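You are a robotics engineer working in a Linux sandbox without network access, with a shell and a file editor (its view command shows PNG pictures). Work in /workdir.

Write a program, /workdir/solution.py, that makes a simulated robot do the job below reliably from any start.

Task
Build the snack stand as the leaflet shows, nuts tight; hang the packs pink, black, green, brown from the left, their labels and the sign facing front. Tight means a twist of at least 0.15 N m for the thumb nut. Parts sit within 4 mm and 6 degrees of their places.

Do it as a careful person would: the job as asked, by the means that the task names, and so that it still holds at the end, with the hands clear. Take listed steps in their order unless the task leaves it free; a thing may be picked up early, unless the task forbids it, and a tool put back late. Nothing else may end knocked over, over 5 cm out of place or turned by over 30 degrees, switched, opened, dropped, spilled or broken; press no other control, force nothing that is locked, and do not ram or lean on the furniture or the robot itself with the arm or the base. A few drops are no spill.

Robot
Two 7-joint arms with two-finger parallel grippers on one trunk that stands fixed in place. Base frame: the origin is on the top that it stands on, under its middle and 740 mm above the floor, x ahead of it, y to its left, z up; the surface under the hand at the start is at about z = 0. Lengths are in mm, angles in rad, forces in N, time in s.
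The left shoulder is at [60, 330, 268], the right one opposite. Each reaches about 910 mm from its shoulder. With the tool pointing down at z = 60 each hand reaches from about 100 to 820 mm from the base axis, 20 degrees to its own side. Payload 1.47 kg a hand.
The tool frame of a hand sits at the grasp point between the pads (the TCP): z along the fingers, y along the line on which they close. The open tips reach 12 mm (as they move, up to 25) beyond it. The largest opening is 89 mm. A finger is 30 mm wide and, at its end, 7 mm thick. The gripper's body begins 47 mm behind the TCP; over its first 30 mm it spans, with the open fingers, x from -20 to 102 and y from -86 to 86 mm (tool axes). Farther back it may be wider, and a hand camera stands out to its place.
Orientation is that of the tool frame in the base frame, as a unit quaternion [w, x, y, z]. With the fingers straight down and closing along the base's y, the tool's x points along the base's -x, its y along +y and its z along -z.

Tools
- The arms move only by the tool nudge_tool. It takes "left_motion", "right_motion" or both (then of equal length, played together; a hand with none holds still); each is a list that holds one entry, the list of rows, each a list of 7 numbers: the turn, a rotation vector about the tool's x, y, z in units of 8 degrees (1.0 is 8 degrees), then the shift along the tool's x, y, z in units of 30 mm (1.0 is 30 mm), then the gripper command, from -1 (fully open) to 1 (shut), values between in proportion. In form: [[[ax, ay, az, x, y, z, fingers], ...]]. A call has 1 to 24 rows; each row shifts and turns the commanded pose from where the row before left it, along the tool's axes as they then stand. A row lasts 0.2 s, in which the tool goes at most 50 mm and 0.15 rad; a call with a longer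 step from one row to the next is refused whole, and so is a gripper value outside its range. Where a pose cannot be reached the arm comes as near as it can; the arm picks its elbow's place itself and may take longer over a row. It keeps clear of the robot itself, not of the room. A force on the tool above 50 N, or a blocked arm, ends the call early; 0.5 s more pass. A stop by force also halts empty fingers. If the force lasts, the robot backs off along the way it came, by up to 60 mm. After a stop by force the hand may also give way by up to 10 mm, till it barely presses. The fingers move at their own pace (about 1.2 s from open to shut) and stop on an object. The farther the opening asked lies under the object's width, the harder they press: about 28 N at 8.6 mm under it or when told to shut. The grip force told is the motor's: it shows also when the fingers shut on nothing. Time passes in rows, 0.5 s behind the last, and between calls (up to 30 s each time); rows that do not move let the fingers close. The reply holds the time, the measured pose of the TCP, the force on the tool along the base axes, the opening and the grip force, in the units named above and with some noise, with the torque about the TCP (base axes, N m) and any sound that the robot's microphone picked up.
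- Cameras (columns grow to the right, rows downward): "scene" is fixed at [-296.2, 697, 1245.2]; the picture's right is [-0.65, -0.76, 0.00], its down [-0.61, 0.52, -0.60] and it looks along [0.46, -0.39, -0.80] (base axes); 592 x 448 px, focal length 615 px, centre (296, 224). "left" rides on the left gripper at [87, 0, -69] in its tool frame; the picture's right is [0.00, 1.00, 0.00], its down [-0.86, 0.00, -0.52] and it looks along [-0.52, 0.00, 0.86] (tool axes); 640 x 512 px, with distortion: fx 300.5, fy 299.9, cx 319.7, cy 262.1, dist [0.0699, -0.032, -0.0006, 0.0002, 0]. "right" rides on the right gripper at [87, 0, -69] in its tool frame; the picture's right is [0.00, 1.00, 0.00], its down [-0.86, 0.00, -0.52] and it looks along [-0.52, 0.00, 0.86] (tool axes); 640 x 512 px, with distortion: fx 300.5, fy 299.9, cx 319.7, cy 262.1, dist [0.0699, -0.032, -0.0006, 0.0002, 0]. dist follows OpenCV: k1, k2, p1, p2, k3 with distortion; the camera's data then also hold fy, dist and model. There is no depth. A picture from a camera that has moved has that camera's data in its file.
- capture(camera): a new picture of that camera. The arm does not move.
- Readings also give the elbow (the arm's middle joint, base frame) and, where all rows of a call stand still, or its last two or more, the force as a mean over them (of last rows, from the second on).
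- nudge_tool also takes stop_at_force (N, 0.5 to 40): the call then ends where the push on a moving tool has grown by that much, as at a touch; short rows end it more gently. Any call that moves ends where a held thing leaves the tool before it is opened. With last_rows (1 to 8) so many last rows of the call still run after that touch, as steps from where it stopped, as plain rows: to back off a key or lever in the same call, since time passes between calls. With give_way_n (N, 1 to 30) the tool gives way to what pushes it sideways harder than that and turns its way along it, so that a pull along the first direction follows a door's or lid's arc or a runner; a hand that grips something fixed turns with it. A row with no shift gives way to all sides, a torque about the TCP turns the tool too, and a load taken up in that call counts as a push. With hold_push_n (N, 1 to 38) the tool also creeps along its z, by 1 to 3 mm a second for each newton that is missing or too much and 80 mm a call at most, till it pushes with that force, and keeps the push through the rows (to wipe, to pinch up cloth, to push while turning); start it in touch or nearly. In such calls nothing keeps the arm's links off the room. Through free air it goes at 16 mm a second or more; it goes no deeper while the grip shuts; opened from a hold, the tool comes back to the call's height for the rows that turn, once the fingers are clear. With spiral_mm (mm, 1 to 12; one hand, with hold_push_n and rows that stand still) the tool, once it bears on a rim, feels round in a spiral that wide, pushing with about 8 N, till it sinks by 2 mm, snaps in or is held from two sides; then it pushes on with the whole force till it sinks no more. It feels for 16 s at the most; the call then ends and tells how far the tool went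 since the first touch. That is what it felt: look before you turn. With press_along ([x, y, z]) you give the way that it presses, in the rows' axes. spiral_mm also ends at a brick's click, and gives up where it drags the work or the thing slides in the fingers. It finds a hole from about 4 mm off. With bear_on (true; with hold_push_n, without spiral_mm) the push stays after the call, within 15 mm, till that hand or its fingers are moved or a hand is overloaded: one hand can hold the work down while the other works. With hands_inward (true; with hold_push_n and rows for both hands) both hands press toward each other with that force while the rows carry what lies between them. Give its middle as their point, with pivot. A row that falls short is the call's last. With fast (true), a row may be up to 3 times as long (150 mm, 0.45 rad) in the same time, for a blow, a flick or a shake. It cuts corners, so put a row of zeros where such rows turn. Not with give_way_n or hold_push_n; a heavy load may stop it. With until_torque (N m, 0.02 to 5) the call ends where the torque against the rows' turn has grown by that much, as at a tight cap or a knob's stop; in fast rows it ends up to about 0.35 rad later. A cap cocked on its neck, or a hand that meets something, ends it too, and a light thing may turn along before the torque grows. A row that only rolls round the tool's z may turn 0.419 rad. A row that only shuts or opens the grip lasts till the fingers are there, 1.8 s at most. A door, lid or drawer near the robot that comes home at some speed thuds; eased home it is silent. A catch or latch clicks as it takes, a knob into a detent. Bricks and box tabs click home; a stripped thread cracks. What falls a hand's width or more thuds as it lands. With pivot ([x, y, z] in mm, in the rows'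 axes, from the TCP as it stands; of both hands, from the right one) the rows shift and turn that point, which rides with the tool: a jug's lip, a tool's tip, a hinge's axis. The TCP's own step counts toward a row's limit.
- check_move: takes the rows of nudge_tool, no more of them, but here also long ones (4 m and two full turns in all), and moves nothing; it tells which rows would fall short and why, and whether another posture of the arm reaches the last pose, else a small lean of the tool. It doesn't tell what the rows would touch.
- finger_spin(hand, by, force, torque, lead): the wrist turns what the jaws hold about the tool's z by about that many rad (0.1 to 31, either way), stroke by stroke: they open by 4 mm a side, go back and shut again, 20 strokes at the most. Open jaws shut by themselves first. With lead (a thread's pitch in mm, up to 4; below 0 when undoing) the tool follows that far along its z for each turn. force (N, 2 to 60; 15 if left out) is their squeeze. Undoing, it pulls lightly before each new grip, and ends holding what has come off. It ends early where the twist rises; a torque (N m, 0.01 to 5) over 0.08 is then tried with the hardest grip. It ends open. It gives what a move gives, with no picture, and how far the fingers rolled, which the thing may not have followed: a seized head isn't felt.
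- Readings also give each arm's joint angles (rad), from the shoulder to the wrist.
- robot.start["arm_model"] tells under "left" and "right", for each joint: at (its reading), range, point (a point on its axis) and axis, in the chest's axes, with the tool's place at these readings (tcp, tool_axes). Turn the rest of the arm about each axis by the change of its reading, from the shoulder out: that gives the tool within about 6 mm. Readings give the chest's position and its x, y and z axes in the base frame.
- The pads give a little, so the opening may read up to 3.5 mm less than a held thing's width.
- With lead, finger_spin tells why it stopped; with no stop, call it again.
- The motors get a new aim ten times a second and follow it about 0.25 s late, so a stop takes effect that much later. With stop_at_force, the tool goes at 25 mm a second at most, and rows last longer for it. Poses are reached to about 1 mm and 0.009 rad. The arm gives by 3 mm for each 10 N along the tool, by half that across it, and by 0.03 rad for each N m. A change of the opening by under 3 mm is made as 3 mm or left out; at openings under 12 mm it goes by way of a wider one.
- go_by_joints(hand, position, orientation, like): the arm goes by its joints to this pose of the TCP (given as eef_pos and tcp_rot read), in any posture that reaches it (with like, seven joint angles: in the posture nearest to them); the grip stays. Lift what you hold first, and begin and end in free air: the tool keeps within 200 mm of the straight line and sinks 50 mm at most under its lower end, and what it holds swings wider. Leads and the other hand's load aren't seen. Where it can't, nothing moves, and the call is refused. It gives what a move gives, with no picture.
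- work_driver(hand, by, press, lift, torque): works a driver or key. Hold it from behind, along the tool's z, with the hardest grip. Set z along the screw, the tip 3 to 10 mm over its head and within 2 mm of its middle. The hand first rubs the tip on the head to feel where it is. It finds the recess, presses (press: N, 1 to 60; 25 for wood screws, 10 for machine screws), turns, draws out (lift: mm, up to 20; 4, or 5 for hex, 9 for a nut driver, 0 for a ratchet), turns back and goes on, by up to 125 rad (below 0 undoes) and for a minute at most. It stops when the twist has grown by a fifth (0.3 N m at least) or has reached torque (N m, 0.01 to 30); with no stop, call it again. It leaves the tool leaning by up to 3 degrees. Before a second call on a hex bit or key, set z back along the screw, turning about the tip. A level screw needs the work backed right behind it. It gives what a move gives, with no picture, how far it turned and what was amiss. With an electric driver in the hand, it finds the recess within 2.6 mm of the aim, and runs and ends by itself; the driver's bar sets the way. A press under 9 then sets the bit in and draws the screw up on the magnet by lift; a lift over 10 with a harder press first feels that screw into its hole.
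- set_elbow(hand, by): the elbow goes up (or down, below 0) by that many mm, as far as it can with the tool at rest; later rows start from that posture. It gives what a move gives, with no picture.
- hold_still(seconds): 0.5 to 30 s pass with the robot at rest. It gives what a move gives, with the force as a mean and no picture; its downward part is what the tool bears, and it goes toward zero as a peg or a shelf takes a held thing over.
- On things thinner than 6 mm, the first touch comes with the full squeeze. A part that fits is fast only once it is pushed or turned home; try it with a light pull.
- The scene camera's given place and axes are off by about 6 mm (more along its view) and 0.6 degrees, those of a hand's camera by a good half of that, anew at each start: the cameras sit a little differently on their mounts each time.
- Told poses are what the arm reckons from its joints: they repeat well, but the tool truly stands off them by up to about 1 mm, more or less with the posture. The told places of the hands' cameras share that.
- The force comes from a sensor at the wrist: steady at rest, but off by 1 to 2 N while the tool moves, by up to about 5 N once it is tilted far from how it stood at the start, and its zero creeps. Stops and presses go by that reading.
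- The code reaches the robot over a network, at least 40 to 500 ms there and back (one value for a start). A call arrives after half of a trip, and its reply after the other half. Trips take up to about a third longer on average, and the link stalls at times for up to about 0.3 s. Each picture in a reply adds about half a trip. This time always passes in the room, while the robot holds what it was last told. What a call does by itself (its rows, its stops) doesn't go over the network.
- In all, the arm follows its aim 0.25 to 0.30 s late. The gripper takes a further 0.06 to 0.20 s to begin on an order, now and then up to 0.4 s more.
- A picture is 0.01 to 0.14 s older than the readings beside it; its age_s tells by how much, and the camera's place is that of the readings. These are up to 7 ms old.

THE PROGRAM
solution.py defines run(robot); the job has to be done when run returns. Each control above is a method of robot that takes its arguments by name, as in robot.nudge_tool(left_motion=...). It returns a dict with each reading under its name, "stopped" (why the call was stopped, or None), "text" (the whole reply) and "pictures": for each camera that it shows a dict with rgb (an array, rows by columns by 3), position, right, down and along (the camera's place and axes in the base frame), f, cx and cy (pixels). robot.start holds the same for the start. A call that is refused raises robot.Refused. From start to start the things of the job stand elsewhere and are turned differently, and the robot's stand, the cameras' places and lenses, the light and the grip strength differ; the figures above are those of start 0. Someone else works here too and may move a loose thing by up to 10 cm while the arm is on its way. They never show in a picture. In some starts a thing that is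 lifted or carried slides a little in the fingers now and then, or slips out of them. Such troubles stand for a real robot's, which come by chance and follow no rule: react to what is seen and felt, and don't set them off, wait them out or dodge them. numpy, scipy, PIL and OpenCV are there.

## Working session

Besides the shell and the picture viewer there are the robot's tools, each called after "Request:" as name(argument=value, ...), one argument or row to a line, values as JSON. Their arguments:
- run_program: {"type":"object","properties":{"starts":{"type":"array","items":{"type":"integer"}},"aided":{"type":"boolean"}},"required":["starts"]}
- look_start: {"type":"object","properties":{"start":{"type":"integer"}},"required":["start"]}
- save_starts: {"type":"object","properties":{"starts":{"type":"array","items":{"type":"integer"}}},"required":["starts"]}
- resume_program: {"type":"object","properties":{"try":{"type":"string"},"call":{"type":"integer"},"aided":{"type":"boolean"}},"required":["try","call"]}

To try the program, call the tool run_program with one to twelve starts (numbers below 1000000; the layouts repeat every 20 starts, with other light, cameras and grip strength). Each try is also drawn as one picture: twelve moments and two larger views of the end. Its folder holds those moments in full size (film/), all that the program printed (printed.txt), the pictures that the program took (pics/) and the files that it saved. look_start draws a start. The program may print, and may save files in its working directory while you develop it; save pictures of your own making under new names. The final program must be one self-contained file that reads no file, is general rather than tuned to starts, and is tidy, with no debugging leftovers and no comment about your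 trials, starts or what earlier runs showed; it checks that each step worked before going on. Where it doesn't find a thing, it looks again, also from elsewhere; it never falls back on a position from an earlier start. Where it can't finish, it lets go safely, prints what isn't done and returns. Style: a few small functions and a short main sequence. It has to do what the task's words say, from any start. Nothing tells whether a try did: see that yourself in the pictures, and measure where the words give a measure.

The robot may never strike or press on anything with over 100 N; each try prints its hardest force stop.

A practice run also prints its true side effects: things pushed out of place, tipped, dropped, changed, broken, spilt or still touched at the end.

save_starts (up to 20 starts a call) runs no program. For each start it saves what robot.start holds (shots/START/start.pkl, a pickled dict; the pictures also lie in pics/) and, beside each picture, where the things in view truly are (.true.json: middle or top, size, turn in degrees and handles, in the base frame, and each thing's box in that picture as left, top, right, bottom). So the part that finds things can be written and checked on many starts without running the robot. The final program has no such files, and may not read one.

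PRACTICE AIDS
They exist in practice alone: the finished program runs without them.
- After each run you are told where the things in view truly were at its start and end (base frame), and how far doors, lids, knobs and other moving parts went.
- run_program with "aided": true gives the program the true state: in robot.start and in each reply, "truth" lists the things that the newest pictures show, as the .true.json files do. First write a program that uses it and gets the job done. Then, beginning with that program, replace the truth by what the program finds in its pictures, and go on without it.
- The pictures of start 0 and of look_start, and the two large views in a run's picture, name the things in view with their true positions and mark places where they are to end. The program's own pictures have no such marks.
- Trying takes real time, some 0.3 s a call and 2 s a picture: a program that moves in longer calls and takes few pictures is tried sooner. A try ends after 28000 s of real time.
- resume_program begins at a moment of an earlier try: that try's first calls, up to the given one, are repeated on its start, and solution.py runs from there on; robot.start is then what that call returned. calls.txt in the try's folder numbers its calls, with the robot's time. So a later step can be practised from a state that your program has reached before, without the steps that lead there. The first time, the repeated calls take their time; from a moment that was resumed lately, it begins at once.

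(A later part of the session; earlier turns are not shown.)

```bash
cd /workdir && cat src/e_fit.py src/f_parts.py src/g_find.py
```

```text
# ---------------------------------------------------------------- finding things in pictures

PAINTS = {  # the tint that falls at its outline; its ranges of red / green, blue / green and brightness (the table: 1)
    "red": ((2, -4, 2), (2.3, 30), (0.5, 2.2), (0.15, 1.2)),
    "pink": ((2.5, -5, 2.5), (1.9, 3.3), (1.05, 1.6), (0.35, 1.1)),
    "green": ((-2, 4, -3), (0.2, 0.7), (0.1, 0.6), (0.25, 1.0)),
    "brown": ((0, -1.5, -2.5), (1.35, 1.85), (0.45, 0.75), (0.25, 0.56)),
    "black": ((-1.5, -1.5, -1.5), (0.85, 1.3), (0.72, 1.2), (0.0, 0.33)),
    "dark": ((-1.5, -1.5, -1.5), (0.85, 1.25), (0.75, 1.2), (0.0, 0.6)),
    "teak": ((4, -1, -3), (1.33, 1.7), (0.52, 0.82), (0.5, 1.2)),
    "pine": ((3, 0, -3), (1.12, 1.32), (0.55, 0.85), (0.6, 1.8)),
    "orange": ((3, -1, -4), (1.45, 2.0), (0.1, 0.52), (0.45, 1.4)),
    "white": ((0, 0, 3), (0.9, 1.1), (0.88, 1.1), (1.28, 3.0)),
    "light": ((1, 1, 1),),
    "any": (None,),
}


def mask_of(picture, paint):
    """Two layers: the pixels of that paint, and those that the fingers leave free."""
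    if paint not in picture.masks:
        smooth = cv2.GaussianBlur(picture.even, (0, 0), 0.8) + 0.01
        values = (smooth[..., 0] / smooth[..., 1], smooth[..., 2] / smooth[..., 1], smooth.mean(2))
        mask = np.all([(low < value) & (value < high) for value, (low, high) in zip(values, PAINTS[paint][1:])], 0)
        free = cv2.copyMakeBorder(np.ones(np.subtract(mask.shape, 2), np.uint8), 1, 1, 1, 1, cv2.BORDER_CONSTANT)
        for solid in finger_solids(picture.opening)[1:]:
            hull = cv2.convexHull(picture.pixels(apply(picture.tool, solid.corners)).round().astype(np.int32))
            cv2.fillConvexPoly(free, hull, 0)
            cv2.polylines(free, [hull], True, 0, 5)
        picture.masks[paint] = np.dstack([mask * free, free]).astype(np.float32)
    return picture.masks[paint]


TABLE = np.dstack(np.meshgrid(np.arange(60.0, 680, 2), np.arange(-700.0, 700, 2), indexing="ij"))


def blobs(pictures, paint, heights, lengths, share=0.52):
    """Poses on the table, y along the length, where that share of the pictures has a patch of the paint at such a height."""
    plan = np.zeros(TABLE.shape[:2], np.uint8)
    for height in heights:
        points = np.dstack([TABLE, np.full(TABLE.shape[:2], height)])
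        votes = sum((sample(mask_of(picture, paint), picture.pixels(points)) for picture in pictures), 0 * TABLE)
        plan |= votes[..., 0] > np.maximum(share * votes[..., 1], 0.8)
    plan, found = cv2.morphologyEx(plan, cv2.MORPH_CLOSE, np.ones((9, 9) if lengths[0] > 40 else (3, 3))), []
    for contour in cv2.findContours(plan, cv2.RETR_EXTERNAL, cv2.CHAIN_APPROX_NONE)[0]:
        (x, y), size, angle = cv2.minAreaRect(TABLE[contour[:, 0, 1], contour[:, 0, 0]].astype(np.float32))
        if lengths[0] < max(size) < lengths[1]:
            found.append(flat((x, y, 0), (angle + 90 * (size[0] > size[1]) + 90) % 180 - 90))
    return found


def visible_outline(thing, pose, picture, spacing):
    """For each paint of the thing, the points of its outline (own frame) that show, and their normals in the picture."""
    eye = apply(inv(pose), picture.pose[:3, 3])
    spacing *= max(min(norm(solid.corners - eye).min() for solid in thing.solids), 80) / picture.focal[0]
    for paint, solids in (entry for entry in thing.shape if entry[0]):
        points, outward = (np.vstack(column) for column in zip(*(solid.outline(eye, spacing) for solid in solids)))
        beside, far = points + outward * norm(points - eye)[:, None] / picture.focal[0], norm(points - eye)
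        world, pixels = apply(pose, beside), picture.pixels(apply(pose, points))
        rays = unit(world - picture.pose[:3, 3])
        shows = (rays @ picture.pose[:3, 2] > 0.58) & (np.abs(pixels - (320, 256)) < (312, 248)).all(1)
        for solid in thing.solids:
            shows &= solid.entry(eye, beside) > (1e6 if solid in solids else 1 - 2.5 / far)
        for owner, place, screens in picture.screens if shows.any() else ():
            back = inv(place)
            start = apply(back, picture.pose[:3, 3])
            for solid in screens if owner is not thing else ():
                way = place[:3, :3] @ (solid.middle - start)
                if (rays @ way).max() ** 2 > way @ way - solid.radius ** 2:
                    shows &= solid.entry(start, apply(back, world)) > 1 - 2 / far
        if shows.any():
            yield paint, points[shows], unit(picture.pixels(world[shows]) - pixels[shows])


def fit(thing, prior, pictures, slack, about=np.eye(4), reaches=(6, 4, 2.5, 2), spacing=3.0):
    """The pose near the prior whose outline matches the pictures, and the share of the outline that is then found.

    slack tells how far the prior may be off (mm, degrees), along and about the axes of a frame on the thing."""
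    def changed(six):
        return prior @ about @ twist(six) @ inv(about)

    change, score = np.zeros(7), 0.0
    firmness = np.diag(1 / np.r_[slack, 0.3] ** 2)
    for reach in reaches:
        pose, slopes, gaps, weights = changed(change), [], [], []
        nearby = [changed(change + 0.05 * step) for step in np.eye(7)[:6]]
        for picture in pictures:
            for paint, points, normals in visible_outline(thing, pose, picture, spacing):
                pixels = picture.pixels(apply(pose, points))
                offsets, steps = find_edges(picture.even, pixels, normals, reach, PAINTS[paint][0])
                moved = picture.pixels([apply(other, points) for other in nearby])
                slopes.append(np.c_[((moved - pixels) * normals).sum(2).T / 0.05, np.ones(len(points))])
                gaps.append(offsets + slopes[-1][:, :6] @ change[:6])
                weights.append(np.clip((steps - 0.15) / 0.6, 0, 1))
        if sum(map(len, gaps)) < 8:
            return prior, 0.0
        slopes, gaps, weights = np.vstack(slopes), np.concatenate(gaps), np.concatenate(weights)
        for scale in np.array([1, 0.6, 0.4, 0.3, 0.3]) * reach:
            trust = weights / (1 + ((gaps - slopes @ change) / scale) ** 2) ** 2
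            change = np.linalg.solve((slopes.T * trust) @ slopes + firmness, slopes.T @ (trust * gaps))
        score = (weights * np.exp(-0.5 * (gaps - slopes @ change) ** 2)).sum() / (len(gaps) + 8)
    return changed(change), score


def best_fit(thing, guesses, pictures, slack, about=np.eye(4)):
    """The best of the fits that begin at the guesses."""
    rough = sorted((fit(thing, guess, pictures, slack, about, (10, 6, 3), 6.0) for guess in guesses), key=lambda found: -found[1])
    return max([fit(thing, pose, pictures, slack, about) for pose, _ in rough[:4]] + [(np.eye(4), 0.0)],
               key=lambda found: found[1])


# ---------------------------------------------------------------- the parts (x to the back, y to the left, z up)

SOCKETS = [shift(22.5, y, 36) for y in (190, -190)]
HOLES = [shift(0, y, 0) for y in (190, -190)]
NOTCHES = [shift(0, y, 2.7) for y in (129, 43, -43, -129)]
SLOT = shift(20.55, 0, 4)
POST_STANDS = [shift(0, y, 4) for y in (32, -32)]

SOCKET = [("any", [disc(0, 0, 0, 13)]), ("dark", [disc(0, 0, 0.1, 8.1)])]
BASE = [("teak", [box(-55, 55, -215, 215, 0, 22)]), ("dark", mirrored(disc(22.5, 190, 36, 8.1)))]
BOARD = [("pine", [box(-246, 21, -65, 65, 0, 4), box(-21, 21, -65, 65, 4, 36), box(-67, -61, -60, 60, 4, 30),
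                   box(-142, -136, -60, 60, 4, 30)])]
POST = [("any", [rod((0, 0, 0), (0, 0, 172), 8), joined(rod((0, 0, 172), (0, 0, 190.5), 3), disc(0, 0, 193, 2.1))]),
        ("any", [disc(0, 0, 172.1, 8)])]
RAIL = [("white", [box(-2.9, 2.9, -170, 170, 0, 22), box(-2.9, 2.9, -34, 34, 0, 28)] + mirrored(
    box(-2.9, 2.9, 52, 120, 0, 28), box(-2.9, 2.9, 138, 170, 0, 28), box(-13.8, 13.8, 170, 205.8, 0, 8),
    box(15.4, 25.7, 148, 166, 0, 30), box(2.9, 15.4, 148, 166, 0, 4))), ("dark", mirrored(disc(0, 190, 8.1, 3.4)))]
SIGN = [("orange", [box(-2, 2, -161, 161, 0, 90)])]
NUT = [("dark", [rod((0, 0, 0), (0, 0, 12), 12.8)]), ("black", [disc(0, 0, 12.1, 3)])]
CHEEK = joined(box(3.7, 7.3, -8.3, 8.3, 3, 19.3), box(5.6, 7.3, -8.3, 8.3, 0, 19.3))
PRONG = [rod((-7.3, 0, 7.9), (-41, 0, 7.9), 1.4, 10), rod((-41, 0, 7.9), (-50, 0, 14.2), 1.4, 10)]
HOOK = [("red", [box(-7.3, 7.3, -8.3, 8.3, 19.3, 30.6)] + mirrored(CHEEK, flip=(-1, 1, 1))), ("any", PRONG)]
LEAFLET = [("white", [box(0, 3, -210, 210, 0, 297)])]
WALLS = [(None, [box(-200, 900, -900, 900, -100, 0), box(680, 900, -900, 900, 0, 1200), box(430, 900, -900, 900, 730, 1200),
                 box(-65, 60, -55, 55, 0, 130), box(-60, 40, -35, 35, 0, 800), box(-80, 160, -70, 70, 760, 1100)])]


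def pack_shape(paint):
    """A pack, from the middle of the hole in its header."""
    return [(paint, [box(-1.5, 1.5, -37.7, 37.7, -21, 11.5)]), ("any", [rod((-0.1, 0, 0), (0.1, 0, 0), 6.7)]),
            (None, [joined(box(-1, 1, -37, 37, -133, -23), box(-17, 17, -30, 30, -125, -60))])]


# ---------------------------------------------------------------- finding the parts

LEVEL = (15, 15, 0.03, 0.01, 0.01, 5)
AROUND = (-90, 90, 0, 180, -135, 135, -45, 45)
BOTH_WAYS = (np.eye(4), turn(Z, 180))
HOOK_LIES = [turn(Z, yaw) @ shift(z=height) @ lie @ shift(z=-15.3) for yaw in range(0, 360, 30) for lie, height in (
    (np.eye(4), 15.3), (turn(X, 90), 8.3), (turn(X, -90), 8.3), (turn(Y, 90), 7.3), (turn(X, 180), 15.3))]
OVERVIEWS = {"left": (((320, 170), 20), ((330, 280), 130), ((330, 290), -90)),
             "right": (((330, -60), 0), ((330, -280), -90), ((350, -220), 180))}


class Part(Thing):
    """A thing to look for: at which heights and how long its paint shows, and the ways in which it may lie there."""

    def __init__(self, name, shape, heights=(), lengths=(0, 0), ways=(), slack=LEVEL, grasps=()):
        super().__init__(name, shape)
        self.heights, self.lengths, self.ways, self.slack = heights, lengths, ways, slack
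        self.grasps, self.origin, self.goal, self.misses, self.fitted = grasps, None, None, [], False
        corners = np.vstack([solid.corners for solid in shape[0][1]])
        self.core = (corners.min(0) + corners.max(0)) / 2

    @property
    def middle(self):
        return apply(self.pose, self.core)

    def spots(self, pictures, share=0.52, heights=None):
        return blobs(pictures, self.shape[0][0], heights or self.heights, self.lengths, share)

    def spot(self, pictures, near=None):
        """Takes its pose from the pictures, if they show it (with its middle near that point), and tells whether they do."""
        for share in (0.52, 0.3):
            if near is None:
                guesses = [spot @ way for spot in self.spots(pictures, share) for way in self.ways]
            else:
                guesses = [spot @ shift(z=near[2] - apply(way, self.core)[2]) @ way
                           for spot in self.spots(pictures, share, [near[2] - 6, near[2] + 6])
                           if norm((spot[:3, 3] - near)[:2]) < 22 for way in self.ways]
            pose, score = best_fit(self, guesses, pictures, self.slack)
            note(self.name, "spot", len(guesses), pose, score)
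            if score > 0.55:
                self.rest = pose
                return True
        return False

    def check(self, pictures, slack, about=np.eye(4)):
        """Refines its pose from the pictures, which have to show it where it was."""
        pose, score = fit(self, self.rest, pictures, slack, about, (10, 6, 4, 2.5, 2))
        note(self.name, "check", pose, score, untwist(inv(self.rest) @ pose))
        if score < 0.42:
            raise Failed(f"the {self.name} is not where it was")
        self.rest = pose


def look(arm, target, distance=230.0, lean=25.0, yaws=AROUND, count=2):
    """Pictures of the target from different sides; from farther off and lower down where the arm can't get so near."""
    taken = {}
    for (farther, lower_down), yaw in itertools.product(((0, 0), (60, 15)), yaws):
        if len(taken) < count and all(abs(wrap(yaw - other)) > 80 for other in taken) \
                and arm.travel(viewing(target, distance + farther, yaw, lean + lower_down)):
            taken[yaw] = arm.capture()
    return list(taken.values())


def park(arm):
    side = np.sign(arm.chain.points[0][1])
    pose = pointing((160, 330 * side, 600), -120 * side)
    if norm((arm.aim - pose)[:3, 3]) > 10 and not arm.travel(pose):
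        raise Failed(f"the {arm.side} arm finds no free way back")


def overview(arm, turned=0.0):
    """Pictures of the arm's half of the table. The first ones also tell how the camera sits on the hand."""
    arm.grip(89)
    pictures = [picture for (x, y), yaw in OVERVIEWS[arm.side] for picture in look(
        arm, (x, y, 0), 470, 0, yaw + turned + np.array([0, 30, -30, 60, -60]), 1)]
    if arm.mount is MOUNT and len(pictures) > 1:
        arm.grip(14)
        arm.mount = calibrate([pictures[-1], arm.capture()], pictures)
        arm.grip(89)
    park(arm)
    return pictures
```

```bash
cd /workdir && cat src/h_hands.py src/i_job.py
```

```text
# ---------------------------------------------------------------- taking, carrying and letting go

IN_HAND = (1.5, 0.4, 1.5, 0.6, 3, 0.6)
SPARE = 10.0


def grasp_at(point, width, yaw=0.0, pitch=0.0):
    """The tool pose that has the middle of its fingertips at the point, when the jaws are that far apart."""
    return pointing(point, yaw, pitch) @ shift(z=-tip_reach(width))


def pinches(height, face, width, yaws, pitches, spared=()):
    """Ways to pinch a part about a height on its z, by a face (half width, half height): cost, width and the tool's pose."""
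    patch = np.array(list(itertools.product(np.linspace(-face[0], face[0], 9), [0], np.linspace(-face[1], face[1], 9))))
    found = []
    for pitch, aside, depth in itertools.product(pitches, range(-12, 13, 3), np.arange(-4.5, 10, 1.5)):
        pad = pointing((0, 0, 0), 0, pitch) @ shift(aside, 0, depth)
        x, _, z = apply(inv(pad), patch).T
        share = np.mean((np.abs(x) < 14) & (z < 0))
        if share > 0.25 and all(abs(x) > 19 or z > 3 for x, _, z in (apply(inv(pad), (0, 0, up - height)) for up in spared)):
            found += [(1 / share + abs(aside) / 10, width, flat(height * Z, yaw) @ pad @ shift(z=-tip_reach(width))) for yaw in yaws]
    return found


def leaning(tools):
    """For each tool pose, a cost for its lean; infinite where that is too much."""
    lean = np.degrees(np.arccos(np.clip(-tools[:, 2, 2], -1, 1)))
    return np.where((lean < 57) & (np.abs(tools[:, 2, 1]) < 0.55), lean / 12, np.inf)


def crowding(room, part, tools, widths):
    """For each tool pose at a part, a cost for its lean and the open hand's lack of room; infinite where it won't do."""
    others, costs = [thing for thing in room if thing is not part and thing.name != "clutter"], leaning(tools)
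    hands = {width: hand_balls(width + SPARE) for width in set(widths)}
    balls = np.array([placed(tool, hands[width]) for tool, width in zip(tools, widths)])
    for height in (-0.5, 5, 12, 25, 45, 70):
        left = np.isfinite(costs)
        if left.any():
            gaps = clearance(others, balls[left] + (0, 0, height, 0)).min(1)
            costs[left] += np.where(gaps > 0.9, 0.1 * np.maximum(0, 5 - gaps) ** 2 * (height > 0), np.inf)
    return costs


def approach(pose):
    """The poses by which a hand comes to a grasp: high over it, just short of it, and there."""
    return shift(z=max(45, 98 - pose[2, 3])) @ pose, shift(z=25) @ pose, pose


def plan_grasp(arm, part, goals, skew=0.0, lead=np.eye(4)):
    """A good grasp with which the arm can bring the part to one of the goals: the grasp, its width and that goal.

    With skew the hand comes turned by so many degrees, and the jaws set the part square.
    The lead is a pose beside the goal, in its frame, that has to be in reach too."""
    def reaches(tool):
        key = tuple(np.round(tool[:3] / (0.1, 0.1, 0.1, 60)).flat)
        if key not in hopeless and not len(arm.choices(approach(tool)[0], approach(tool)[1:])):
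            hopeless.add(key)
        return key not in hopeless

    costs, widths, grasps = map(np.array, zip(*part.grasps))
    tools, hopeless = part.rest @ grasps @ turn(Z, skew), set()
    costs += sum(6 * (norm(((tools - missed) / (1, 1, 1, 30)).reshape(-1, 16)) < 1) for missed in part.misses)
    order = np.argsort(costs + leaning(tools))[:np.isfinite(leaning(tools)).sum()]
    for batch in (order[first:first + 300] for first in range(0, len(order), 300)):
        totals = costs[batch] + crowding(arm.room, part, tools[batch], widths[batch])
        for k in filter(lambda k: reaches(tools[k]), batch[np.argsort(totals)[:np.isfinite(totals).sum()]]):
            ends = crowding(arm.room, part, np.array(goals) @ grasps[k], [widths[k]] * len(goals))
            for j in np.argsort(ends, kind="stable")[:np.isfinite(ends).sum()]:
                if reaches(goals[j] @ grasps[k]) and reaches(goals[j] @ lead @ grasps[k]):
                    return grasps[k], widths[k], goals[j]
    return None


def take(part, grasps, width, opening, slack, later=()):
    """Grips the part with each of these hands at its grasp (in the part's frame), after a last look from above."""
    part.rest, seen = part.pose, {}
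    for arm, grasp in grasps.items():
        arm.grip(opening)
        high, *rest = approach(part.rest @ grasp)
        if not arm.travel(high, rest + [part.rest @ change @ grasp for change in later]):
            raise Failed(f"the {arm.side} hand can't reach the {part.name}")
    for arm, grasp in grasps.items():
        part.check([arm.capture()], slack, frame(part.rest[:3, :3].T, part.core))
        seen[arm] = approach(part.rest @ grasp)
    if not any(move({arm: poses[k] for arm, poses in seen.items()}, step, stop_at_force=6) for k, step in ((1, 5), (2, 3))):
        play({arm: [(arm.aim, 0)] for arm in grasps})
        if all(-2 < arm.width - width < 2 for arm in grasps):
            part.origin = part.origin if part.grips else part.rest
            for arm, grasp in grasps.items():
                part.grips[arm], arm.narrowest = inv(grasp), width - 2
            return
        play({arm: [(arm.aim, opening)] for arm in grasps})
    part.misses += [poses[2] for poses in seen.values()]
    move({arm: poses[0] for arm, poses in seen.items()}, 12)
    raise Failed(f"the {part.name} was missed")


def carry(part, goal, step=20.0, **options):
    """Moves the hands that hold the part so that it goes straight to the goal."""
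    start = part.pose
    count = max(stages(arm.aim, goal @ inv(start) @ arm.aim, step, step / 5) for arm in part.grips)
    return play({arm: [(pose @ inv(start) @ arm.aim, arm.asked) for pose in between(start, goal, count)]
                 for arm in part.grips}, **options)


def bring(part, goals, *then):
    """Takes a part in one hand through free air to the first of the goals that works; the moves after it are in its frame."""
    (arm, grip), = part.grips.items()
    if not any(arm.travel(goal @ inv(grip), [goal @ change @ inv(grip) for change in then], upright=True) for goal in goals):
        raise Failed(f"there is no free way for the {part.name}")


def actual(part, arm=None):
    """Where a held part is, by the measured place of (one of) its hands."""
    arm = arm or next(iter(part.grips))
    return arm.here @ part.grips[arm]


def regard(arm, part, pictures=None):
    """Measures how the part sits in the hand, also where it has slid. Gives the pictures."""
    pictures, about, held = pictures or [arm.capture()], inv(part.grips[arm]), actual(part, arm)
    pose, score = fit(part, held, pictures, IN_HAND, about, (5, 3, 2, 2))
    note(part.name, "in hand", pose, score, untwist(inv(held @ about) @ pose @ about))
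    if score < 0.7:
        slid = [held @ about @ twist((x, 0, z, 0, angle, 0)) @ inv(about)
                for x in (-5, 0, 5) for z in (-4, 0, 4, 8, 12) for angle in (-12, 0, 12)]
        other, better = best_fit(part, slid, pictures, 2 * np.array(IN_HAND), about)
        note(part.name, "slid?", other, better, untwist(inv(held @ about) @ other @ about))
        pose = other if better > score + 0.1 else pose
    part.grips[arm] = inv(arm.here) @ pose
    return pictures


def lower(part, goal, force):
    """Lowers a held part to the goal, or till it bears with that force. Tells how far over the goal it then is."""
    end = shift(z=-0.55 * force) @ goal
    carry(part, end, np.clip(norm((end - part.pose)[:3, 3]) / 23, 1, 5), stop_at_force=force)
    return actual(part)[2, 3] - goal[2, 3]


def enter(part, goals, depth):
    """Tries one goal after the other, each that deep in an opening, till the part goes in. Gives the one that worked."""
    for goal in goals:
        carry(part, shift(z=max(depth + 2, (part.pose - goal)[2, 3])) @ goal)
        left = lower(part, goal, 3.5)
        note("enter", left)
        if left < depth / 2:
            return goal
        carry(part, shift(z=3) @ part.pose)
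    raise Failed(f"the {part.name} doesn't go in")


def press_home(part, seat, force):
    left = lower(part, seat, force)
    note("home", left)
    if abs(left) > 2.8:
        raise Failed(f"the {part.name} doesn't go home")


def dither(goal, x, y, count=13):
    """Poses to try in turn: the goal, then others by steps of x and y along its axes."""
    steps = itertools.product(range(-4, 5) if x else [0], range(-4, 5) if y else [0])
    return [goal @ shift(i * x, j * y) for i, j in sorted(steps, key=norm)[:count]]


def let_go(part, opening, away=60.0):
    """Opens the hands that hold the part and raises them."""
    hands, part.rest, part.grips = list(part.grips), actual(part), {}
    for arm in hands:
        arm.narrowest = -np.inf
    play({arm: [(arm.aim, opening)] for arm in hands})
    move({arm: shift(z=away) @ arm.aim for arm in hands}, 12)


def verify(part, seat, pictures, slack, limits=(3, 3, 3, 6, 6, 6)):
    """Checks that the pictures show the part at its seat, and counts it as fitted."""
    part.rest, part.fitted = seat, False
    part.check(pictures, slack)
    if (np.abs(untwist(inv(seat) @ part.rest)) > limits).any():
        raise Failed(f"the {part.name} doesn't sit as it should")
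    part.fitted = True


# ---------------------------------------------------------------- the job

STANDING = (2.5, 1.5, 0.3, 0.05, 0.5, 0.4)
POST_GRASPS = [(abs(wrap(yaw)) / 200, 16.0, grasp_at((0, 0, 143), 16, yaw, pitch) @ shift(z=-back)) for yaw in range(0, 360, 30)
               for pitch, back in ((0, 0), (-15, 0), (15, 0), (-30, 0), (-45, 0), (-45, 5))]
NUT_GRASPS = pinches(6, (3.5, 5.5), 25.6, range(0, 360, 20), range(-36, 37, 12))
HOOK_GRASPS = (pinches(24, (7, 6.5), 16.6, (0, 180), range(-135, 136, 15))
               + pinches(23, (8, 7.5), 14.6, (90, -90), range(-135, 136, 15), [7.9]))
PACK_GRASPS = [(0.5 + side / 2, 3.0, shift(0, 25 * side, -7) @ turn(X, -lean * side) @ grasp_at((0, 0, 0), 3, yaw))
               for side in (1, -1) for lean in range(0, 57, 8) for yaw in (90, -90)]


class Job:
    """The two arms and all that stands around them."""

    def __init__(self, robot):
        self.base = Part("base", BASE, [20], (380, 470), BOTH_WAYS)
        self.board = Part("parts board", BOARD, [4], (240, 320), [way @ turn(Z, 90) @ shift(112) for way in BOTH_WAYS])
        self.rail = Part("rail", RAIL, [30], (360, 470), [way @ shift(z=14) for way in BOTH_WAYS])
        self.sign = Part("sign", SIGN, [85], (250, 440), [shift(z=5)], (15, 15, 0.5, 0.5, 3, 5))
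        self.leaflet = Part("leaflet", LEAFLET, [10], (400, 650), [shift(x, y, 6) @ turn(Y, 30) for x in (-95, -70)
                                                                   for y in (-60, -40, -20, 0)], (20, 20, 1, 1, 2, 3))
        self.posts = [Part("post", POST, grasps=POST_GRASPS) for _ in SOCKETS]
        self.nuts = [Part("thumb nut", NUT, [12], (16, 40), [shift(z=2)], (6, 6, 3, 8, 8, 1), NUT_GRASPS) for _ in HOLES]
        self.hooks = [Part("hook", HOOK, [10, 20, 30], (8, 60), [shift(z=2 + 3 * (lie[2, 2] > 0.5)) @ lie for lie in HOOK_LIES], (8, 8, 8, 15, 15, 15), HOOK_GRASPS) for _ in NOTCHES]
        self.packs = [Part(paint + " pack", pack_shape(paint), [143], (55, 100), [shift(z=136.5)], (8, 8, 1, 1, 1, 8), PACK_GRASPS)
                      for paint in ("pink", "black", "green", "brown")]
        self.side_wall = Thing("side wall", [(None, [box(-500, 900, -400, 0, 0, 1200)])], shift(y=-520))
        self.clutter = Thing("clutter", [(None, [box(130, 680, -700, 700, -300, 0)])], shift(z=215))
        self.walls = Thing("walls", WALLS, np.eye(4))
        self.room = [self.walls, self.side_wall, self.clutter, self.base, self.board, self.rail, self.sign,
                     self.leaflet, *self.posts, *self.nuts, *self.hooks, *self.packs]
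        self.parts = [*self.posts, self.rail, *self.nuts, *self.hooks, *self.packs, self.sign]
        self.decoys, self.surveys, reading = [], 0, dict(robot.start)
        self.left, self.right = self.arms = [Arm(robot, side, reading, self.room) for side in ("left", "right")]
        self.left.other, self.right.other = self.right, self.left


def survey(job):
    """Finds the parts on the table. What is already built goes with the base."""
    before, job.clutter.rest = job.base.rest, shift(z=215)
    job.leaflet.rest = flat((480, 330, 0)) @ turn(Y, 30) if before is None else job.leaflet.rest
    pictures = overview(job.left, 25 * job.surveys) + overview(job.right, 25 * job.surveys)
    job.surveys += 1
    for part in (job.base, job.board, job.rail, job.sign, job.leaflet):
        if not part.fitted and not part.spot(pictures) and part.rest is None:
            raise Failed(f"the {part.name} is not to be seen")
    if before is not None and norm((job.base.rest - before)[:3, 3]) > 5:
        for part in (part for part in job.parts if part.fitted):
            part.rest = job.base.rest @ inv(before) @ part.rest
    for post, stand in zip(job.posts, POST_STANDS):
        post.rest = post.rest if post.fitted else job.board.rest @ stand
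    for kind in (job.nuts, job.hooks):
        if any(part.rest is None for part in kind):
            round_up(job, kind, pictures)
    find_packs(job, [pack for pack in job.packs if not pack.fitted], pictures[-3:])
    job.clutter.rest = shift(z=58)


def find_packs(job, packs, pictures):
    spots = [spot[:3, 3] for pack in packs for spot in pack.spots(pictures) if spot[1, 3] < job.base.rest[1, 3] - 230]
    if spots:
        middle = np.mean(spots, 0) + 130 * Z
        job.side_wall.rest = shift(y=min(job.side_wall.rest[1, 3], middle[1] - 200))
        pictures = look(job.right, middle, 280, 40, (180, 0, 150, 30, -150, -30))
        park(job.right)
    for pack in packs:
        if not pack.spot(pictures) and pack.rest is None:
            raise Failed(f"the {pack.name} is not to be seen")


# ---------------------------------------------------------------- posts, rail and sign

def set_post(job, post, place):
    arm, socket = job.left, Part("socket", SOCKET)
    socket.rest = job.base.rest @ place
    if not post.grips:
        post.check(look(arm, apply(post.rest, (0, 0, 170)), 200, 25, (-90, 0, 90)), (2, 2, 0.5, 1, 1, 0.1))
        goals = [flat(socket.rest[:3, 3] + 15 * Z, yaw) for yaw in sorted(range(-180, 180, 30), key=abs)]
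        if not (plan := plan_grasp(arm, post, goals)):
            raise Failed("there is no room to grasp the post")
        grasp, width, post.goal = plan
        take(post, {arm: grasp}, width, 32, (1, 1, 0.3, 0.5, 0.5, 0.1))
        carry(post, shift(z=70) @ post.pose, 8)
    bring(post, [shift(z=30) @ post.goal @ turn(Z, yaw) for yaw in (0, -30, 30)], shift(z=-75))
    carry(post, shift(z=-30) @ post.pose, 5, stop_at_force=5)
    socket.check(regard(arm, post), (3, 3, 0.1, 0.1, 0.1, 0.1))
    goal = enter(post, dither(flat(socket.rest[:3, 3] - 7 * Z, yaw_of(post.pose)), 0.8, 0.8), 7)
    press_home(post, shift(z=-23) @ goal, 8)
    let_go(post, 30)
    verify(post, flat(socket.rest[:3, 3] - 30 * Z), [arm.capture()], (1, 1, 1, 0.5, 0.5, 0.1), (4, 4, 3, 3, 3, 9))


def lift_long(job, part, seat, height, width):
    """Takes the rail or the sign in both hands, the right way round, and holds it just behind and over its seat."""
    sides = np.sign(seat[1, 1]) * np.array([1, -1])
    grasps = {arm: grasp_at((0, 95 * side, height), width, -90 * side) for arm, side in zip(job.arms, sides)}
    aside, slack = seat @ shift(32, 0, 34), (3, 3, 0.5, 0.3, 2, 1)
    if not part.grips:
        raised = shift(z=215 - part.rest[2, 3]) @ part.rest
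        if part.rest[1, 1] * seat[1, 1] > 0:
            take(part, grasps, width, 14, slack, [inv(part.rest) @ pose for pose in (raised, aside)])
        else:
            take(part, {job.left: grasps[job.left]}, width, 14, slack, [inv(part.rest) @ raised])
        carry(part, shift(z=32) @ part.pose, 4)
        carry(part, shift(z=215 - part.pose[2, 3]) @ part.pose)
    if len(part.grips) == 1:
        free = next(arm for arm in job.arms if arm not in part.grips)
        park(free)
        meeting = shift(30, 0, 30) @ aside
        bring(part, [meeting], inv(meeting) @ seat)
        regard(free.other, part)
        carry(part, meeting)
        take(part, {free: grasps[free]}, width, 14, slack, [inv(meeting) @ seat])
    carry(part, shift(z=max(0, (aside - part.pose)[2, 3])) @ part.pose)
    carry(part, aside)


def bridge(job, part, seat, half, depth, marks, step):
    """Lowers a long part by that depth into a seat at each of its ends, the left one first.

    For each hand, a mark is a part that shows where the seat is, the seat's point on it and how far that part may be off."""
    def spanning(left, right, at, side):
        along = unit(left - right) * facing
        back = unit(np.cross(along, Z))
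        return frame(np.c_[back, along, np.cross(back, along)], at - side * facing * half * along)

    def near(point, x, y):
        return [pose[:3, 3] for pose in dither(frame(seat[:3, :3], point), x, y, 21)]

    facing, rims = np.sign(seat[1, 1]), []
    for arm, side, (mark, point, slack) in zip(job.arms, (1, -1), marks):
        mark.check(regard(arm, part), slack)
        rims.append(apply(mark.rest, point))
    for k, (arm, side) in enumerate(zip(job.arms, (1, -1))):
        end = (0, side * facing * half, 0)
        rims[k] = np.r_[(rims[k] + apply(actual(part), end) - apply(actual(part, arm), end))[:2], seat[2, 3] + depth]
    (left, right), inward = rims, 0 if step[1] else 3
    note("rims", left, right, norm(left - right))
    goal = enter(part, [spanning(left, right + 9 * Z, end - 7 * Z, 1) @ shift(y=-inward * facing) for end in near(left, *step)], 7)
    left = apply(goal, (0, facing * half, -9))
    goal = enter(part, [spanning(left, end - 7 * Z, end - 7 * Z, -1) for end in near(right, step[0], 1.0)], 7)
    seat = flat(np.r_[goal[:2, 3], seat[2, 3]], yaw_of(goal))
    press_home(part, seat, 8)
    let_go(part, 20)
    verify(part, seat, [arm.capture() for arm in job.arms], (2, 2, 2, 0.5, 2, 0.5), (4, 4, 3, 1, 6, 2))


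def set_rail(job, rail):
    seat = job.base.rest @ shift(22.5, 0, 178)
    lift_long(job, rail, seat, 16.5, 5.8)
    posts = sorted(job.posts, key=lambda post: -post.rest[1, 3])
    bridge(job, rail, seat, 190, 21, [(post, (0, 0, 193), (1.5, 1.5, 0.2, 0.7, 0.7, 0.1)) for post in posts], (1.2, 1.2))


def set_sign(job, sign):
    seat = job.rail.rest @ SLOT
    lift_long(job, sign, seat, 72, 4)
    ends = [apply(SLOT, (0, 161 * side * np.sign(seat[1, 1]), 26)) for side in (1, -1)]
    bridge(job, sign, seat, 161, 26, [(job.rail, end, STANDING) for end in ends], (0.6, 0))
```

```bash
cd /workdir && cat src/j_small.py src/k_main.py src/zdev.py exp.py solution.py dry.py
```

```text
# ---------------------------------------------------------------- nuts and hooks

def settle(job, part):
    """Sets a small part down on what lies right under it: pictures tell its height less well than its place."""
    gaps = []
    for ground in (job.walls, job.board, job.base):
        points, (low, high) = apply(inv(ground.rest) @ part.rest, part.balls()[:, None, :3]), ground.bounds.swapaxes(0, 1)
        gaps += list((points - high)[((points > low) & (points < high))[..., :2].all(-1), 2])
    part.rest = shift(z=-min((gap for gap in gaps if abs(gap) < 3.8), default=0)) @ part.rest


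def round_up(job, kind, pictures):
    """Gives the loose parts of one kind the likeliest places at which the pictures show such a thing."""
    loose, model, found, places = [part for part in kind if not part.fitted], kind[0], [], []
    for spot in model.spots(pictures, 0.3) if loose else ():
        pose, score = best_fit(model, [spot @ way for way in model.ways], pictures, model.slack)
        depth, across, _ = apply(inv(job.leaflet.rest) @ pose, model.core)
        if score > 0.2 and -8 < apply(pose, model.core)[2] < 70 and (depth < -12 or abs(across) > 215):
            found.append((score - 0.25 * sum(norm((spot[:3, 3] - decoy)[:2]) < 15 for decoy in job.decoys), pose))
    for score, pose in sorted(found, key=lambda entry: -entry[0]):
        if all(norm(apply(pose, model.core) - apply(other, model.core)) > 13 for other in places):
            places.append(pose)
            note("round up", apply(pose, model.core).round(), score)
    for part, place in itertools.zip_longest(loose, places[:len(loose)]):
        part.rest = place


def inspect(job, part):
    """Measures a loose small part and its neighbours from close by. Where it isn't to be seen, looks for it anew."""
    for attempt in range(6):
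        if part.rest is not None:
            pictures = look(job.left, part.middle, yaws=np.array(AROUND) + 25 * attempt, count=3)
            if part.spot(pictures, part.middle):
                for other in job.nuts + job.hooks:
                    if other is part or other.rest is not None and not other.fitted \
                            and norm(other.middle - part.middle) < 100 and other.spot(pictures, other.middle):
                        settle(job, other)
                return
            job.decoys.append(part.middle)
        pictures = overview(job.left, 40 * attempt) + (overview(job.right, 40 * attempt) if attempt else [])
        for kind in (job.nuts, job.hooks):
            round_up(job, kind, pictures)
    raise Failed(f"a {part.name} is not to be found")


def offer(part, goal):
    """Carries a part to just beside its goal, where the camera sees both. Gives the picture."""
    (arm, grip), = part.grips.items()
    tool = goal @ inv(grip)
    beside = frame(at=38 * Z - 25 * unit(tool[:3, 0] * (1, 1, 0))) @ tool
    if not arm.travel(beside, (shift(z=38) @ tool, tool)):
        raise Failed(f"there is no free way for the {part.name}")
    return regard(arm, part)


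def fetch(job, part, seats, lies):
    """Takes a small part so that it can go to one of the seats, and notes that seat as its goal.

    Where no grasp does, the part is first set on the posts' block, upright if possible, and taken anew."""
    arm, stops = job.left, [job.board.rest @ shift(z=36) @ lie for lie in lies]
    stops = [stop for stop in stops if clearance(job.nuts + job.hooks + [job.walls], placed(stop, part.balls()), [part]).min() > 3]
    aims = (seats, [stop for stop in stops if stop[2, 2] > 0.9], [stop for stop in stops if stop[1, 2] > 0.8])
    for _ in range(4):
        inspect(job, part)
        for skew, goals in itertools.product((0, 7, -7, 14, -14), filter(len, aims)):
            if plan := plan_grasp(arm, part, goals, skew):
                break
        else:
            raise Failed(f"there is no room to grasp the {part.name}")
        grasp, width, part.goal = plan
        note("plan", [goals is a for a in aims], skew, width, part.rest @ grasp, part.goal @ grasp)
        take(part, {arm: grasp @ turn(Z, skew)}, width, width + SPARE, (2, 2, 0.1, 1, 1, 3))
        part.grips[arm] = inv(grasp)
        carry(part, shift(z=24) @ part.pose, 4)
        arm.move(shift(z=max(30, 115 - arm.aim[2, 3])) @ arm.aim)
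        if goals is seats:
            return
        offer(part, part.goal)
        carry(part, shift(z=15) @ part.goal)
        lower(part, part.goal, 2.5)
        let_go(part, width + SPARE)
    raise Failed(f"the {part.name} can't be turned as needed")


def set_nut(job, nut, post):
    """Sets a nut on a post's stud, down to where the thread begins."""
    park(job.right)
    if not nut.grips:
        fetch(job, nut, [post.rest @ shift(z=186) @ turn(Z, yaw) for yaw in range(0, 360, 20)], [np.eye(4)])
    post.check(offer(nut, nut.goal), (1.5, 1.5, 0.1, 0.7, 0.7, 0.1))
    seat = enter(nut, dither(flat(apply(post.rest, (0, 0, 186)), yaw_of(nut.goal)), 0.9, 0.9), 7)
    let_go(nut, 36)
    verify(nut, seat, [job.left.capture()], (1, 1, 3, 2, 2, 0.1))


def tighten(job, nut, hole):
    """Runs a nut down in short strokes, for the rail leaves the fingers little room, and tightens it.

    Each stroke presses down, so that the loose post doesn't turn along."""
    def tool(angle, press=0.0):
        return shift(z=-press) @ start @ turn(Z, angle)

    plate = job.rail.rest @ hole @ shift(z=8)
    arm = job.left if plate[1, 3] > job.rail.rest[1, 3] else job.right
    park(arm.other)
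    grasp = grasp_at(np.r_[nut.rest[:2, 3], plate[2, 3] + 5], 26, yaw_of(plate) - 90 * np.sign(hole[1, 3]) + 23)
    take(nut, {arm: inv(nut.rest) @ grasp}, 25.6, 34, (2, 2, 0.3, 0.1, 0.1, 0.1), [turn(Z, -46)])
    nut.grips, start, most = {}, arm.aim, 0.0
    stroke = [(tool(0), 0), (tool(0, 4), 0), (tool(23, 4), 0), (tool(46, 4), 0),
              (tool(46), 0), (tool(46), 33), (tool(23), 33), (tool(0), 33)]
    for _ in range(25):
        if play({arm: 3 * stroke}, until_torque=0.12):
            arm.grip(33)
            arm.move(start)
            zero = arm.torque[2]
            play({arm: stroke[:2]})
            for angle in range(4, 46, 4):
                arm.move(tool(angle, 4))
                if (most := max(most, arm.torque[2] - zero)) > 0.28:
                    break
            arm.move(shift(z=4) @ arm.aim)
            arm.grip(33)
            arm.move(start)
            if most > 0.2:
                break
    arm.narrowest = -np.inf
    arm.move(shift(z=60) @ start, 12)
    note("twist", most)
    verify(nut, flat(np.r_[nut.rest[:2, 3], plate[2, 3]]), [arm.capture()], (1.5, 1.5, 3, 1, 1, 0.1))
    if most <= 0.2:
        raise Failed("a nut doesn't get tight")


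def set_hook(job, hook, notch):
    """Sets a hook astride the rail, then into its notch."""
    park(job.right)
    if not hook.grips:
        fetch(job, hook, [job.rail.rest @ notch], HOOK_LIES)
    job.rail.check(offer(hook, job.rail.rest @ notch), STANDING)
    astride = enter(hook, dither(job.rail.rest @ notch @ shift(z=8), 1, 0, 7), 17)
    enter(hook, dither(astride @ shift(z=-8), 0, 1), 6)
    let_go(hook, 24)
    verify(hook, job.rail.rest @ notch, [job.left.capture()], (1.5, 2, 2, 3, 3, 3), (3, 3, 3, 6, 8, 8))


# ---------------------------------------------------------------- packs

THREADING = ((-62, 0, 14), (-50, 0, 14), (-39, 0, 8), (-25, 0, 8))
HANGING = np.array([-25, 0, 2.7])


def set_pack(job, pack, hook):
    """The right hand threads a pack on a hook, while the left one's camera looks on."""
    def at(point):
        return frame(job.rail.rest[:3, :3], apply(hook.rest, point))

    arm = job.right
    park(job.left)
    if not pack.grips:
        if not (plan := plan_grasp(arm, pack, [at(HANGING)], lead=shift(-62))):
            raise Failed(f"there is no room to grasp the {pack.name}")
        take(pack, {arm: plan[0]}, 3.0, 20, (3, 1, 0.3, 0.3, 1, 3), [shift(z=165)])
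        carry(pack, shift(z=165) @ pack.pose, 10)
    bring(pack, [at(THREADING[0]) @ shift(-22)], shift(60))
    carry(pack, at(THREADING[0]), 5, stop_at_force=3)
    job.left.grip(14)
    yaws = (-150, -135, 180, -120) if arm.aim[1, 3] < pack.pose[1, 3] else (165, 180, -165, -150, -135)
    pictures = look(job.left, pack.pose[:3, 3], 290, 55, yaws, 1)
    hook.check(regard(arm, pack, pictures), (0.7, 1, 0.5, 1, 2, 3))
    carry(pack, at(THREADING[0]))
    if any(carry(pack, at(point), 2, stop_at_force=3) for point in THREADING[1:]) \
            or lower(pack, at(HANGING - 8 * Z), 3) < 2:
        carry(pack, at(THREADING[-1]))
        for point in THREADING[-2::-1]:
            carry(pack, at(point))
        raise Failed(f"the {pack.name} missed its hook")
    let_go(pack, 14)
    verify(pack, at(HANGING), [job.left.capture()], (6, 2, 2, 4, 4, 6), (15, 6, 5, 12, 12, 25))


# ---------------------------------------------------------------- the main sequence

def draw_back(arm):
    """Frees a hand that has no proper hold. What is still caught in its fingers is first lowered till it bears."""
    if arm.asked == 0:
        if arm.width > 1.5:
            arm.move(shift(z=min(0, 30 - arm.aim[2, 3])) @ arm.aim, 4, stop_at_force=3)
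        arm.narrowest = -np.inf
        arm.grip(max(14, arm.width + SPARE))
    if arm.aim[2, 3] < 400:
        arm.move(shift(z=60) @ arm.aim, 5, stop_at_force=10)


def put_back(part):
    """Takes a held part back to where it came from."""
    above = shift(z=60) @ part.origin
    if len(part.grips) > 1:
        carry(part, shift(z=max(0, (part.pose - above)[2, 3])) @ above)
    else:
        bring(part, [above], inv(above) @ part.origin)
        regard(next(iter(part.grips)), part)
        carry(part, above)
    lower(part, part.origin, 3)
    let_go(part, max(14, max(arm.width for arm in part.grips) + SPARE))


def recover(job, part, keep):
    """After a mishap: backs the hands off and, unless the part stays in hand, looks where things are now."""
    for arm in job.arms:
        if arm not in part.grips:
            draw_back(arm)
    if part.grips:
        carry(part, shift(z=45) @ part.pose, 4, stop_at_force=12)
    if part.grips and not keep:
        put_back(part)
    if not part.grips:
        for arm in job.arms:
            park(arm)
        survey(job)


def persist(job, step, part, *arguments):
    """Does a step, and tries it again after a mishap."""
    for attempt in range(6):
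        try:
            if attempt:
                recover(job, part, keep=attempt % 3 > 0)
            return step(job, part, *arguments)
        except (Failed, job.left.robot.Refused) as trouble:
            print(f"{part.name}: {trouble}")
    raise Failed(f"the {part.name} could not be fitted")


def steps(job):
    yield from ((set_post, post, socket) for post, socket in zip(job.posts, SOCKETS))
    yield set_rail, job.rail
    yield from ((set_nut, nut, post) for nut, post in zip(job.nuts, job.posts))
    yield from ((tighten, nut, hole) for nut, hole in zip(job.nuts, HOLES))
    yield from ((set_hook, hook, notch) for hook, notch in zip(job.hooks, NOTCHES))
    yield from ((set_pack, pack, hook) for pack, hook in zip(job.packs, job.hooks))
    yield set_sign, job.sign
# development wrappers: logging + picture dumps + checkpoints
import pickle,builtins,time,os,traceback
np.set_printoptions(precision=3,suppress=True,linewidth=200)
_log=open('log.txt','w')
def log(*a,**k): builtins.print(*a,**k,file=_log,flush=True)
def print(*a): log('PRINT',*a); builtins.print(*a)
def show(T): return f"{T[:3,3].round(1)} y{yaw_of(T):.1f} z{T[:3,2].round(3)[:2]}"
def note(*a): log('    *',*[show(x) if np.shape(x)==(4,4) else round(float(x),2) if isinstance(x,(float,np.floating)) else x for x in a])
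_N=[0]
_call=Arm.call
def call(self,control,**kw):
    _N[0]+=1
    try: s=_call(self,control,**kw)
    except self.robot.Refused as e:
        _N[0]-=1; log('   REFUSED',control,np.round(kw.get('position',[]),0),np.round(kw.get('like',[]),2),str(e)[:300]); raise
    o={k:v for k,v in kw.items() if k not in('left_motion','right_motion','position','orientation','like','hand')}
    r=self.reading; _TRUTH.append((_N[0],r.get('truth')))
    extra=[l for l in r['text'].split('\n') if not l.startswith(('t:','left_','right_','chest','left joints','right joints','stopped'))]
    for a in [self]+[self.other]*(self.other.side+'_motion' in kw):
        T=a.pose; n=len(kw.get(a.side+'_motion',[[]])[0])
        log(f"  #{_N[0]} {a.side[0]} {control[:5]}{n or ''} t{r['t']} p{T[:3,3].round(1)} y{yaw_of(T@DOWN):.1f} z{T[:3,2].round(3)[:2]} w{a.width}/{r[a.side+'_gripper_force']:.0f} F{a.force} M{a.torque}",(str(a.joints.round(1))+('' if np.abs(a.joints-kw['like']).max()<0.15 else ' UNLIKE '+str(np.round(kw['like'],1)))) if control[:2]=='go' else '',o or '',(s or '')[:170],' | '.join(extra)[:300])
    return s
Arm.call=call
_TRUTH=[]
_cap=Arm.capture
class _Spy:
    def __init__(s,robot): s.robot=robot
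    def capture(s,**k): s.r=s.robot.capture(**k); return s.r
def capture(self,name=None):
    _N[0]+=1
    robot=self.robot; self.robot=spy=_Spy(robot); p=_cap(self); self.robot=robot
    r=dict(spy.r); data=dict(r['pictures'][self.side]); r['pictures']={self.side:data}; p.truth=r.get('truth')
    r['side']=self.side; r['reading']={k:v for k,v in self.reading.items() if k not in('pictures','text','truth','arm_model')}; r['mount']=self.mount; r['aim']=self.aim
    r['things']=[(t.name,t.pose,{a.side:g for a,g in t.grips.items()}) for t in self.room]; r['other']=(self.other.pose,self.other.width)
    name=name or '%03d%s'%(_N[0],self.side[0]); p.name=name
    cv2.imwrite(name+'.png',data['rgb'][...,::-1]); data['rgb']=None
    pickle.dump(r,open(name+'.pkl','wb')); log(f'  #{_N[0]} picture',name)
    return p
Arm.capture=capture
def checkpoint(job,name):
    log(f'== {name} after call {_N[0]} t{job.left.reading["t"]} cpu{time.process_time():.0f}')
    pickle.dump(dict(n=_N[0],things=[(t.rest,{a.side:g for a,g in t.grips.items()}) for t in job.room],arms={a.side:(a.aim,a.asked,a.mount) for a in(job.left,job.right)},model=job.left.reading['arm_model'],fitted=[getattr(t,'fitted',None) for t in job.room],extra=[{k:getattr(t,k) for k in('origin','goal','misses') if hasattr(t,k)} for t in job.room],narrow=[a.narrowest for a in job.arms],reading={k:v for k,v in job.left.reading.items() if k not in('pictures','truth')},
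        pictures=[getattr(p,'name',None) for p in getattr(job,'pictures',[])],dir=getattr(job,'picdir',os.getcwd())),open(f'state_{name}.pkl','wb'))
def restore(robot,run,name):
    s=pickle.load(open(f'/workdir/runs/{run}/state_{name}.pkl','rb'))
    class R: start={**s['reading'],**robot.start}
    job=Job(R); _N[0]=s['n']
    for a in(job.left,job.right): a.robot=robot; a.aim,a.asked,a.mount=s['arms'][a.side]
    for t,(rest,g) in zip(job.room,s['things']): t.rest=rest; t.grips={getattr(job,k):v for k,v in g.items()}
    for t,f in zip(job.room,s.get('fitted',())): t.fitted=f
    for t,e in zip(job.room,s.get('extra',())): t.__dict__.update(e)
    for a,n in zip(job.arms,s.get('narrow',())): a.narrowest=n
    if 'extra' not in s and name not in('survey','posts'):
        for t in job.posts+[job.rail]: t.fitted=True
    job.surveys=1
    return job

def drive(robot,run=None,name=None,first=0,last=99):
    """runs steps first..last, from a checkpoint if given"""
    if run: job=restore(robot,run,name)
    else: job=Job(robot); survey(job); checkpoint(job,'s0')
    for k,(step,*args) in enumerate(steps(job)):
        if first<=k<=last:
            log(f'-- step {k} {step.__name__}'); persist(job,step,*args); checkpoint(job,f's{k+1}')
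    for a in job.arms: park(a)
    return job
def run(robot):
    drive(robot,'029_start129','tight',7)
import glob
for f in sorted(glob.glob('/workdir/src/[a-y]_*.py'))+['/workdir/src/zdev.py','/workdir/exp.py']: exec(compile(open(f).read(),f,'exec'))
_run=run
def run(robot):
    try: _run(robot)
    except Exception as e:
        log(traceback.format_exc()); builtins.print('CRASH',repr(e)[:200])
# kinematic dry run with stubbed vision: ./py dry.py steps starts...   (steps like 0,1,2 or all)
import sys,devlib as D
from devlib import *
class Refused(Exception): pass
class Fake:
    Refused=Refused
    def __init__(s,job): s.job=job; s.r=job.left.reading; s.r['stopped']=None; s.worst=(99,''); s.n=0; s.slack=9
    def put(s,a,q):
        T=a.chain.forward(np.array(q)[None])[0][0]; x,y,z,w=Rotation.from_matrix(T[:3,:3]).as_quat(); h=a.side
        s.r.update({h+'_eef_pos':T[:3,3].tolist(),h+'_tcp_rot':[w,x,y,z],h+'_joint angles':list(q)}); return {}
    def go_by_joints(s,hand,position,orientation,like): s.n+=1; return s.put(getattr(s.job,hand),like)
    def nudge_tool(s,**k):
        arms=[a for a in s.job.arms if a.side+'_motion' in k]; T={a:a.aim for a in arms}
        for i in range(len(k[arms[0].side+'_motion'][0])):
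            for a in arms:
                r=k[a.side+'_motion'][0][i]; assert norm(r[3:6])*30<50 and norm(r[:3])*8<(24 if abs(r[2])>0.99*norm(r[:3]) else 8.6),r
                T[a]=T[a]@twist(np.r_[np.array(r[3:6])*30,np.array(r[:3])*8]); q,ok=a.chain.solve(T[a],a.joints[None]); s.put(a,q[0])
                s.slack=min(s.slack,a.chain.slack(q[0]) if ok[0] else -9)
                s.r[a.side+'_grip_width']=max((1-r[6])/2*89,s.W)
        for a in arms:
            b=a.chain.balls(a.joints[None],hand_balls(a.width))[0]; o=a.other.chain.balls(a.other.joints[None],hand_balls(a.other.width))[0]
            g=(cdist(b[:,:3],o[:,:3])-b[:,3:]-o[:,3]).min(); s.worst=min(s.worst,(round(g),'other arm'))
            for t in s.job.room:
                if t.rest is not None and not t.grips and t is not s.part and t.name!='clutter': s.worst=min(s.worst,(round(clearance([t],b).min()),t.name))
        return {}
Arm.capture=lambda s:None
Part.check=lambda *a,**k:None
Part.spot=lambda *a,**k:True
D.regard=lambda arm,part,pictures=None:[None]
_take=D.take
def take(part,grasps,width,*a): F.W=width; F.g=[part.pose@g for g in grasps.values()][0]; _take(part,grasps,width,*a)
D.take=take
_lower=D.lower
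def lower(part,goal,force):
    if 'pack' in part.name: return 7
    _lower(part,goal,0); return 0
D.lower=lower
_look=D.look
def look(*a,**k):
    r=_look(*a,**k); F.views.append(len(r)); return r
D.look=look
def tighten(job,nut,hole): pass
D.tighten=tighten
LAST=[]
_travel=Arm.travel
def travel(s,pose,then=(),**k): LAST[:]=[s,pose,then]; return _travel(s,pose,then,**k)
Arm.travel=travel
def near(a,q):
    b=a.chain.balls(q[None],a.balls())[0]
    return [(t.name,round(clearance([t],b).min())) for t in a.room if t.rest is not None and not t.grips and clearance([t],b).min()<20]
def why(a,pose,then):
    q=a.chain.postures(pose); c=a.choices(pose,then)
    return f"\n    from {a.pose[:3,3].round()} {a.joints} gap {a.gaps(a.joints[None]).round()} {near(a,a.joints)} raised {len(a.raised(a.joints))}\n    to {pose[:3,3].round()} z{pose[:3,2]} postures {len(q)} plain {len(a.choices(pose))} choices {len(c)} "+(f"{c[0]} {near(a,c[0])} raised {len(a.raised(c[0]))}" if len(c) else f"{a.gaps(q).round() if len(q) else ''}")
want=range(16) if sys.argv[1]=='all' else eval('['+sys.argv[1]+']')
for st in map(int,sys.argv[2:]):
    job=layout(st,np.random.default_rng(1)); F=Fake(job); F.W=0; t0=time.time(); out=[]
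    t=[t for t in truth(st) if 'notched' in t['name']][0]; job.rail.rest=tpose(t,14)@shift(-6)
    for p,S in zip(job.posts,POST_STANDS): p.rest=job.board.rest@S
    for p in job.nuts+job.hooks:
        if p.rest is not None: settle(job,p)
    for a in job.arms: a.robot=F; F.put(a,a.joints); a.aim=a.pose
    for k,(step,part,*args) in enumerate(D.steps(job)):
        F.part=part; F.worst=(99,''); F.slack=9; F.views=[]
        if k in want and part.rest is not None:
            try: step(job,part,*args); out.append(f"{k}:L{np.degrees(np.arcsin(-F.g[1,2])):.0f} {F.worst[0]}{F.worst[1][:4]}"+(f" slack{F.slack:.2f}" if F.slack<0.1 else '')+(f" v{F.views}" if F.views and min(F.views)<(1 if k>10 else 2) else ''))
            except Failed as e: out.append(f"{k}:FAILED {e} {why(*LAST)}"); break
        elif step.__name__!='tighten':
            part.fitted=True
            part.rest={'set_post':lambda:job.base.rest@args[0]@shift(z=-30),'set_rail':lambda:job.base.rest@shift(22.5,0,178),'set_nut':lambda:args[0].rest@shift(z=180),'set_hook':lambda:job.rail.rest@args[0],'set_pack':lambda:args[0].rest@shift(-25,0,2.7),'set_sign':lambda:job.rail.rest@SLOT}[step.__name__]()
    print(st,*out,f'{time.time()-t0:.0f}s',flush=True)
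```

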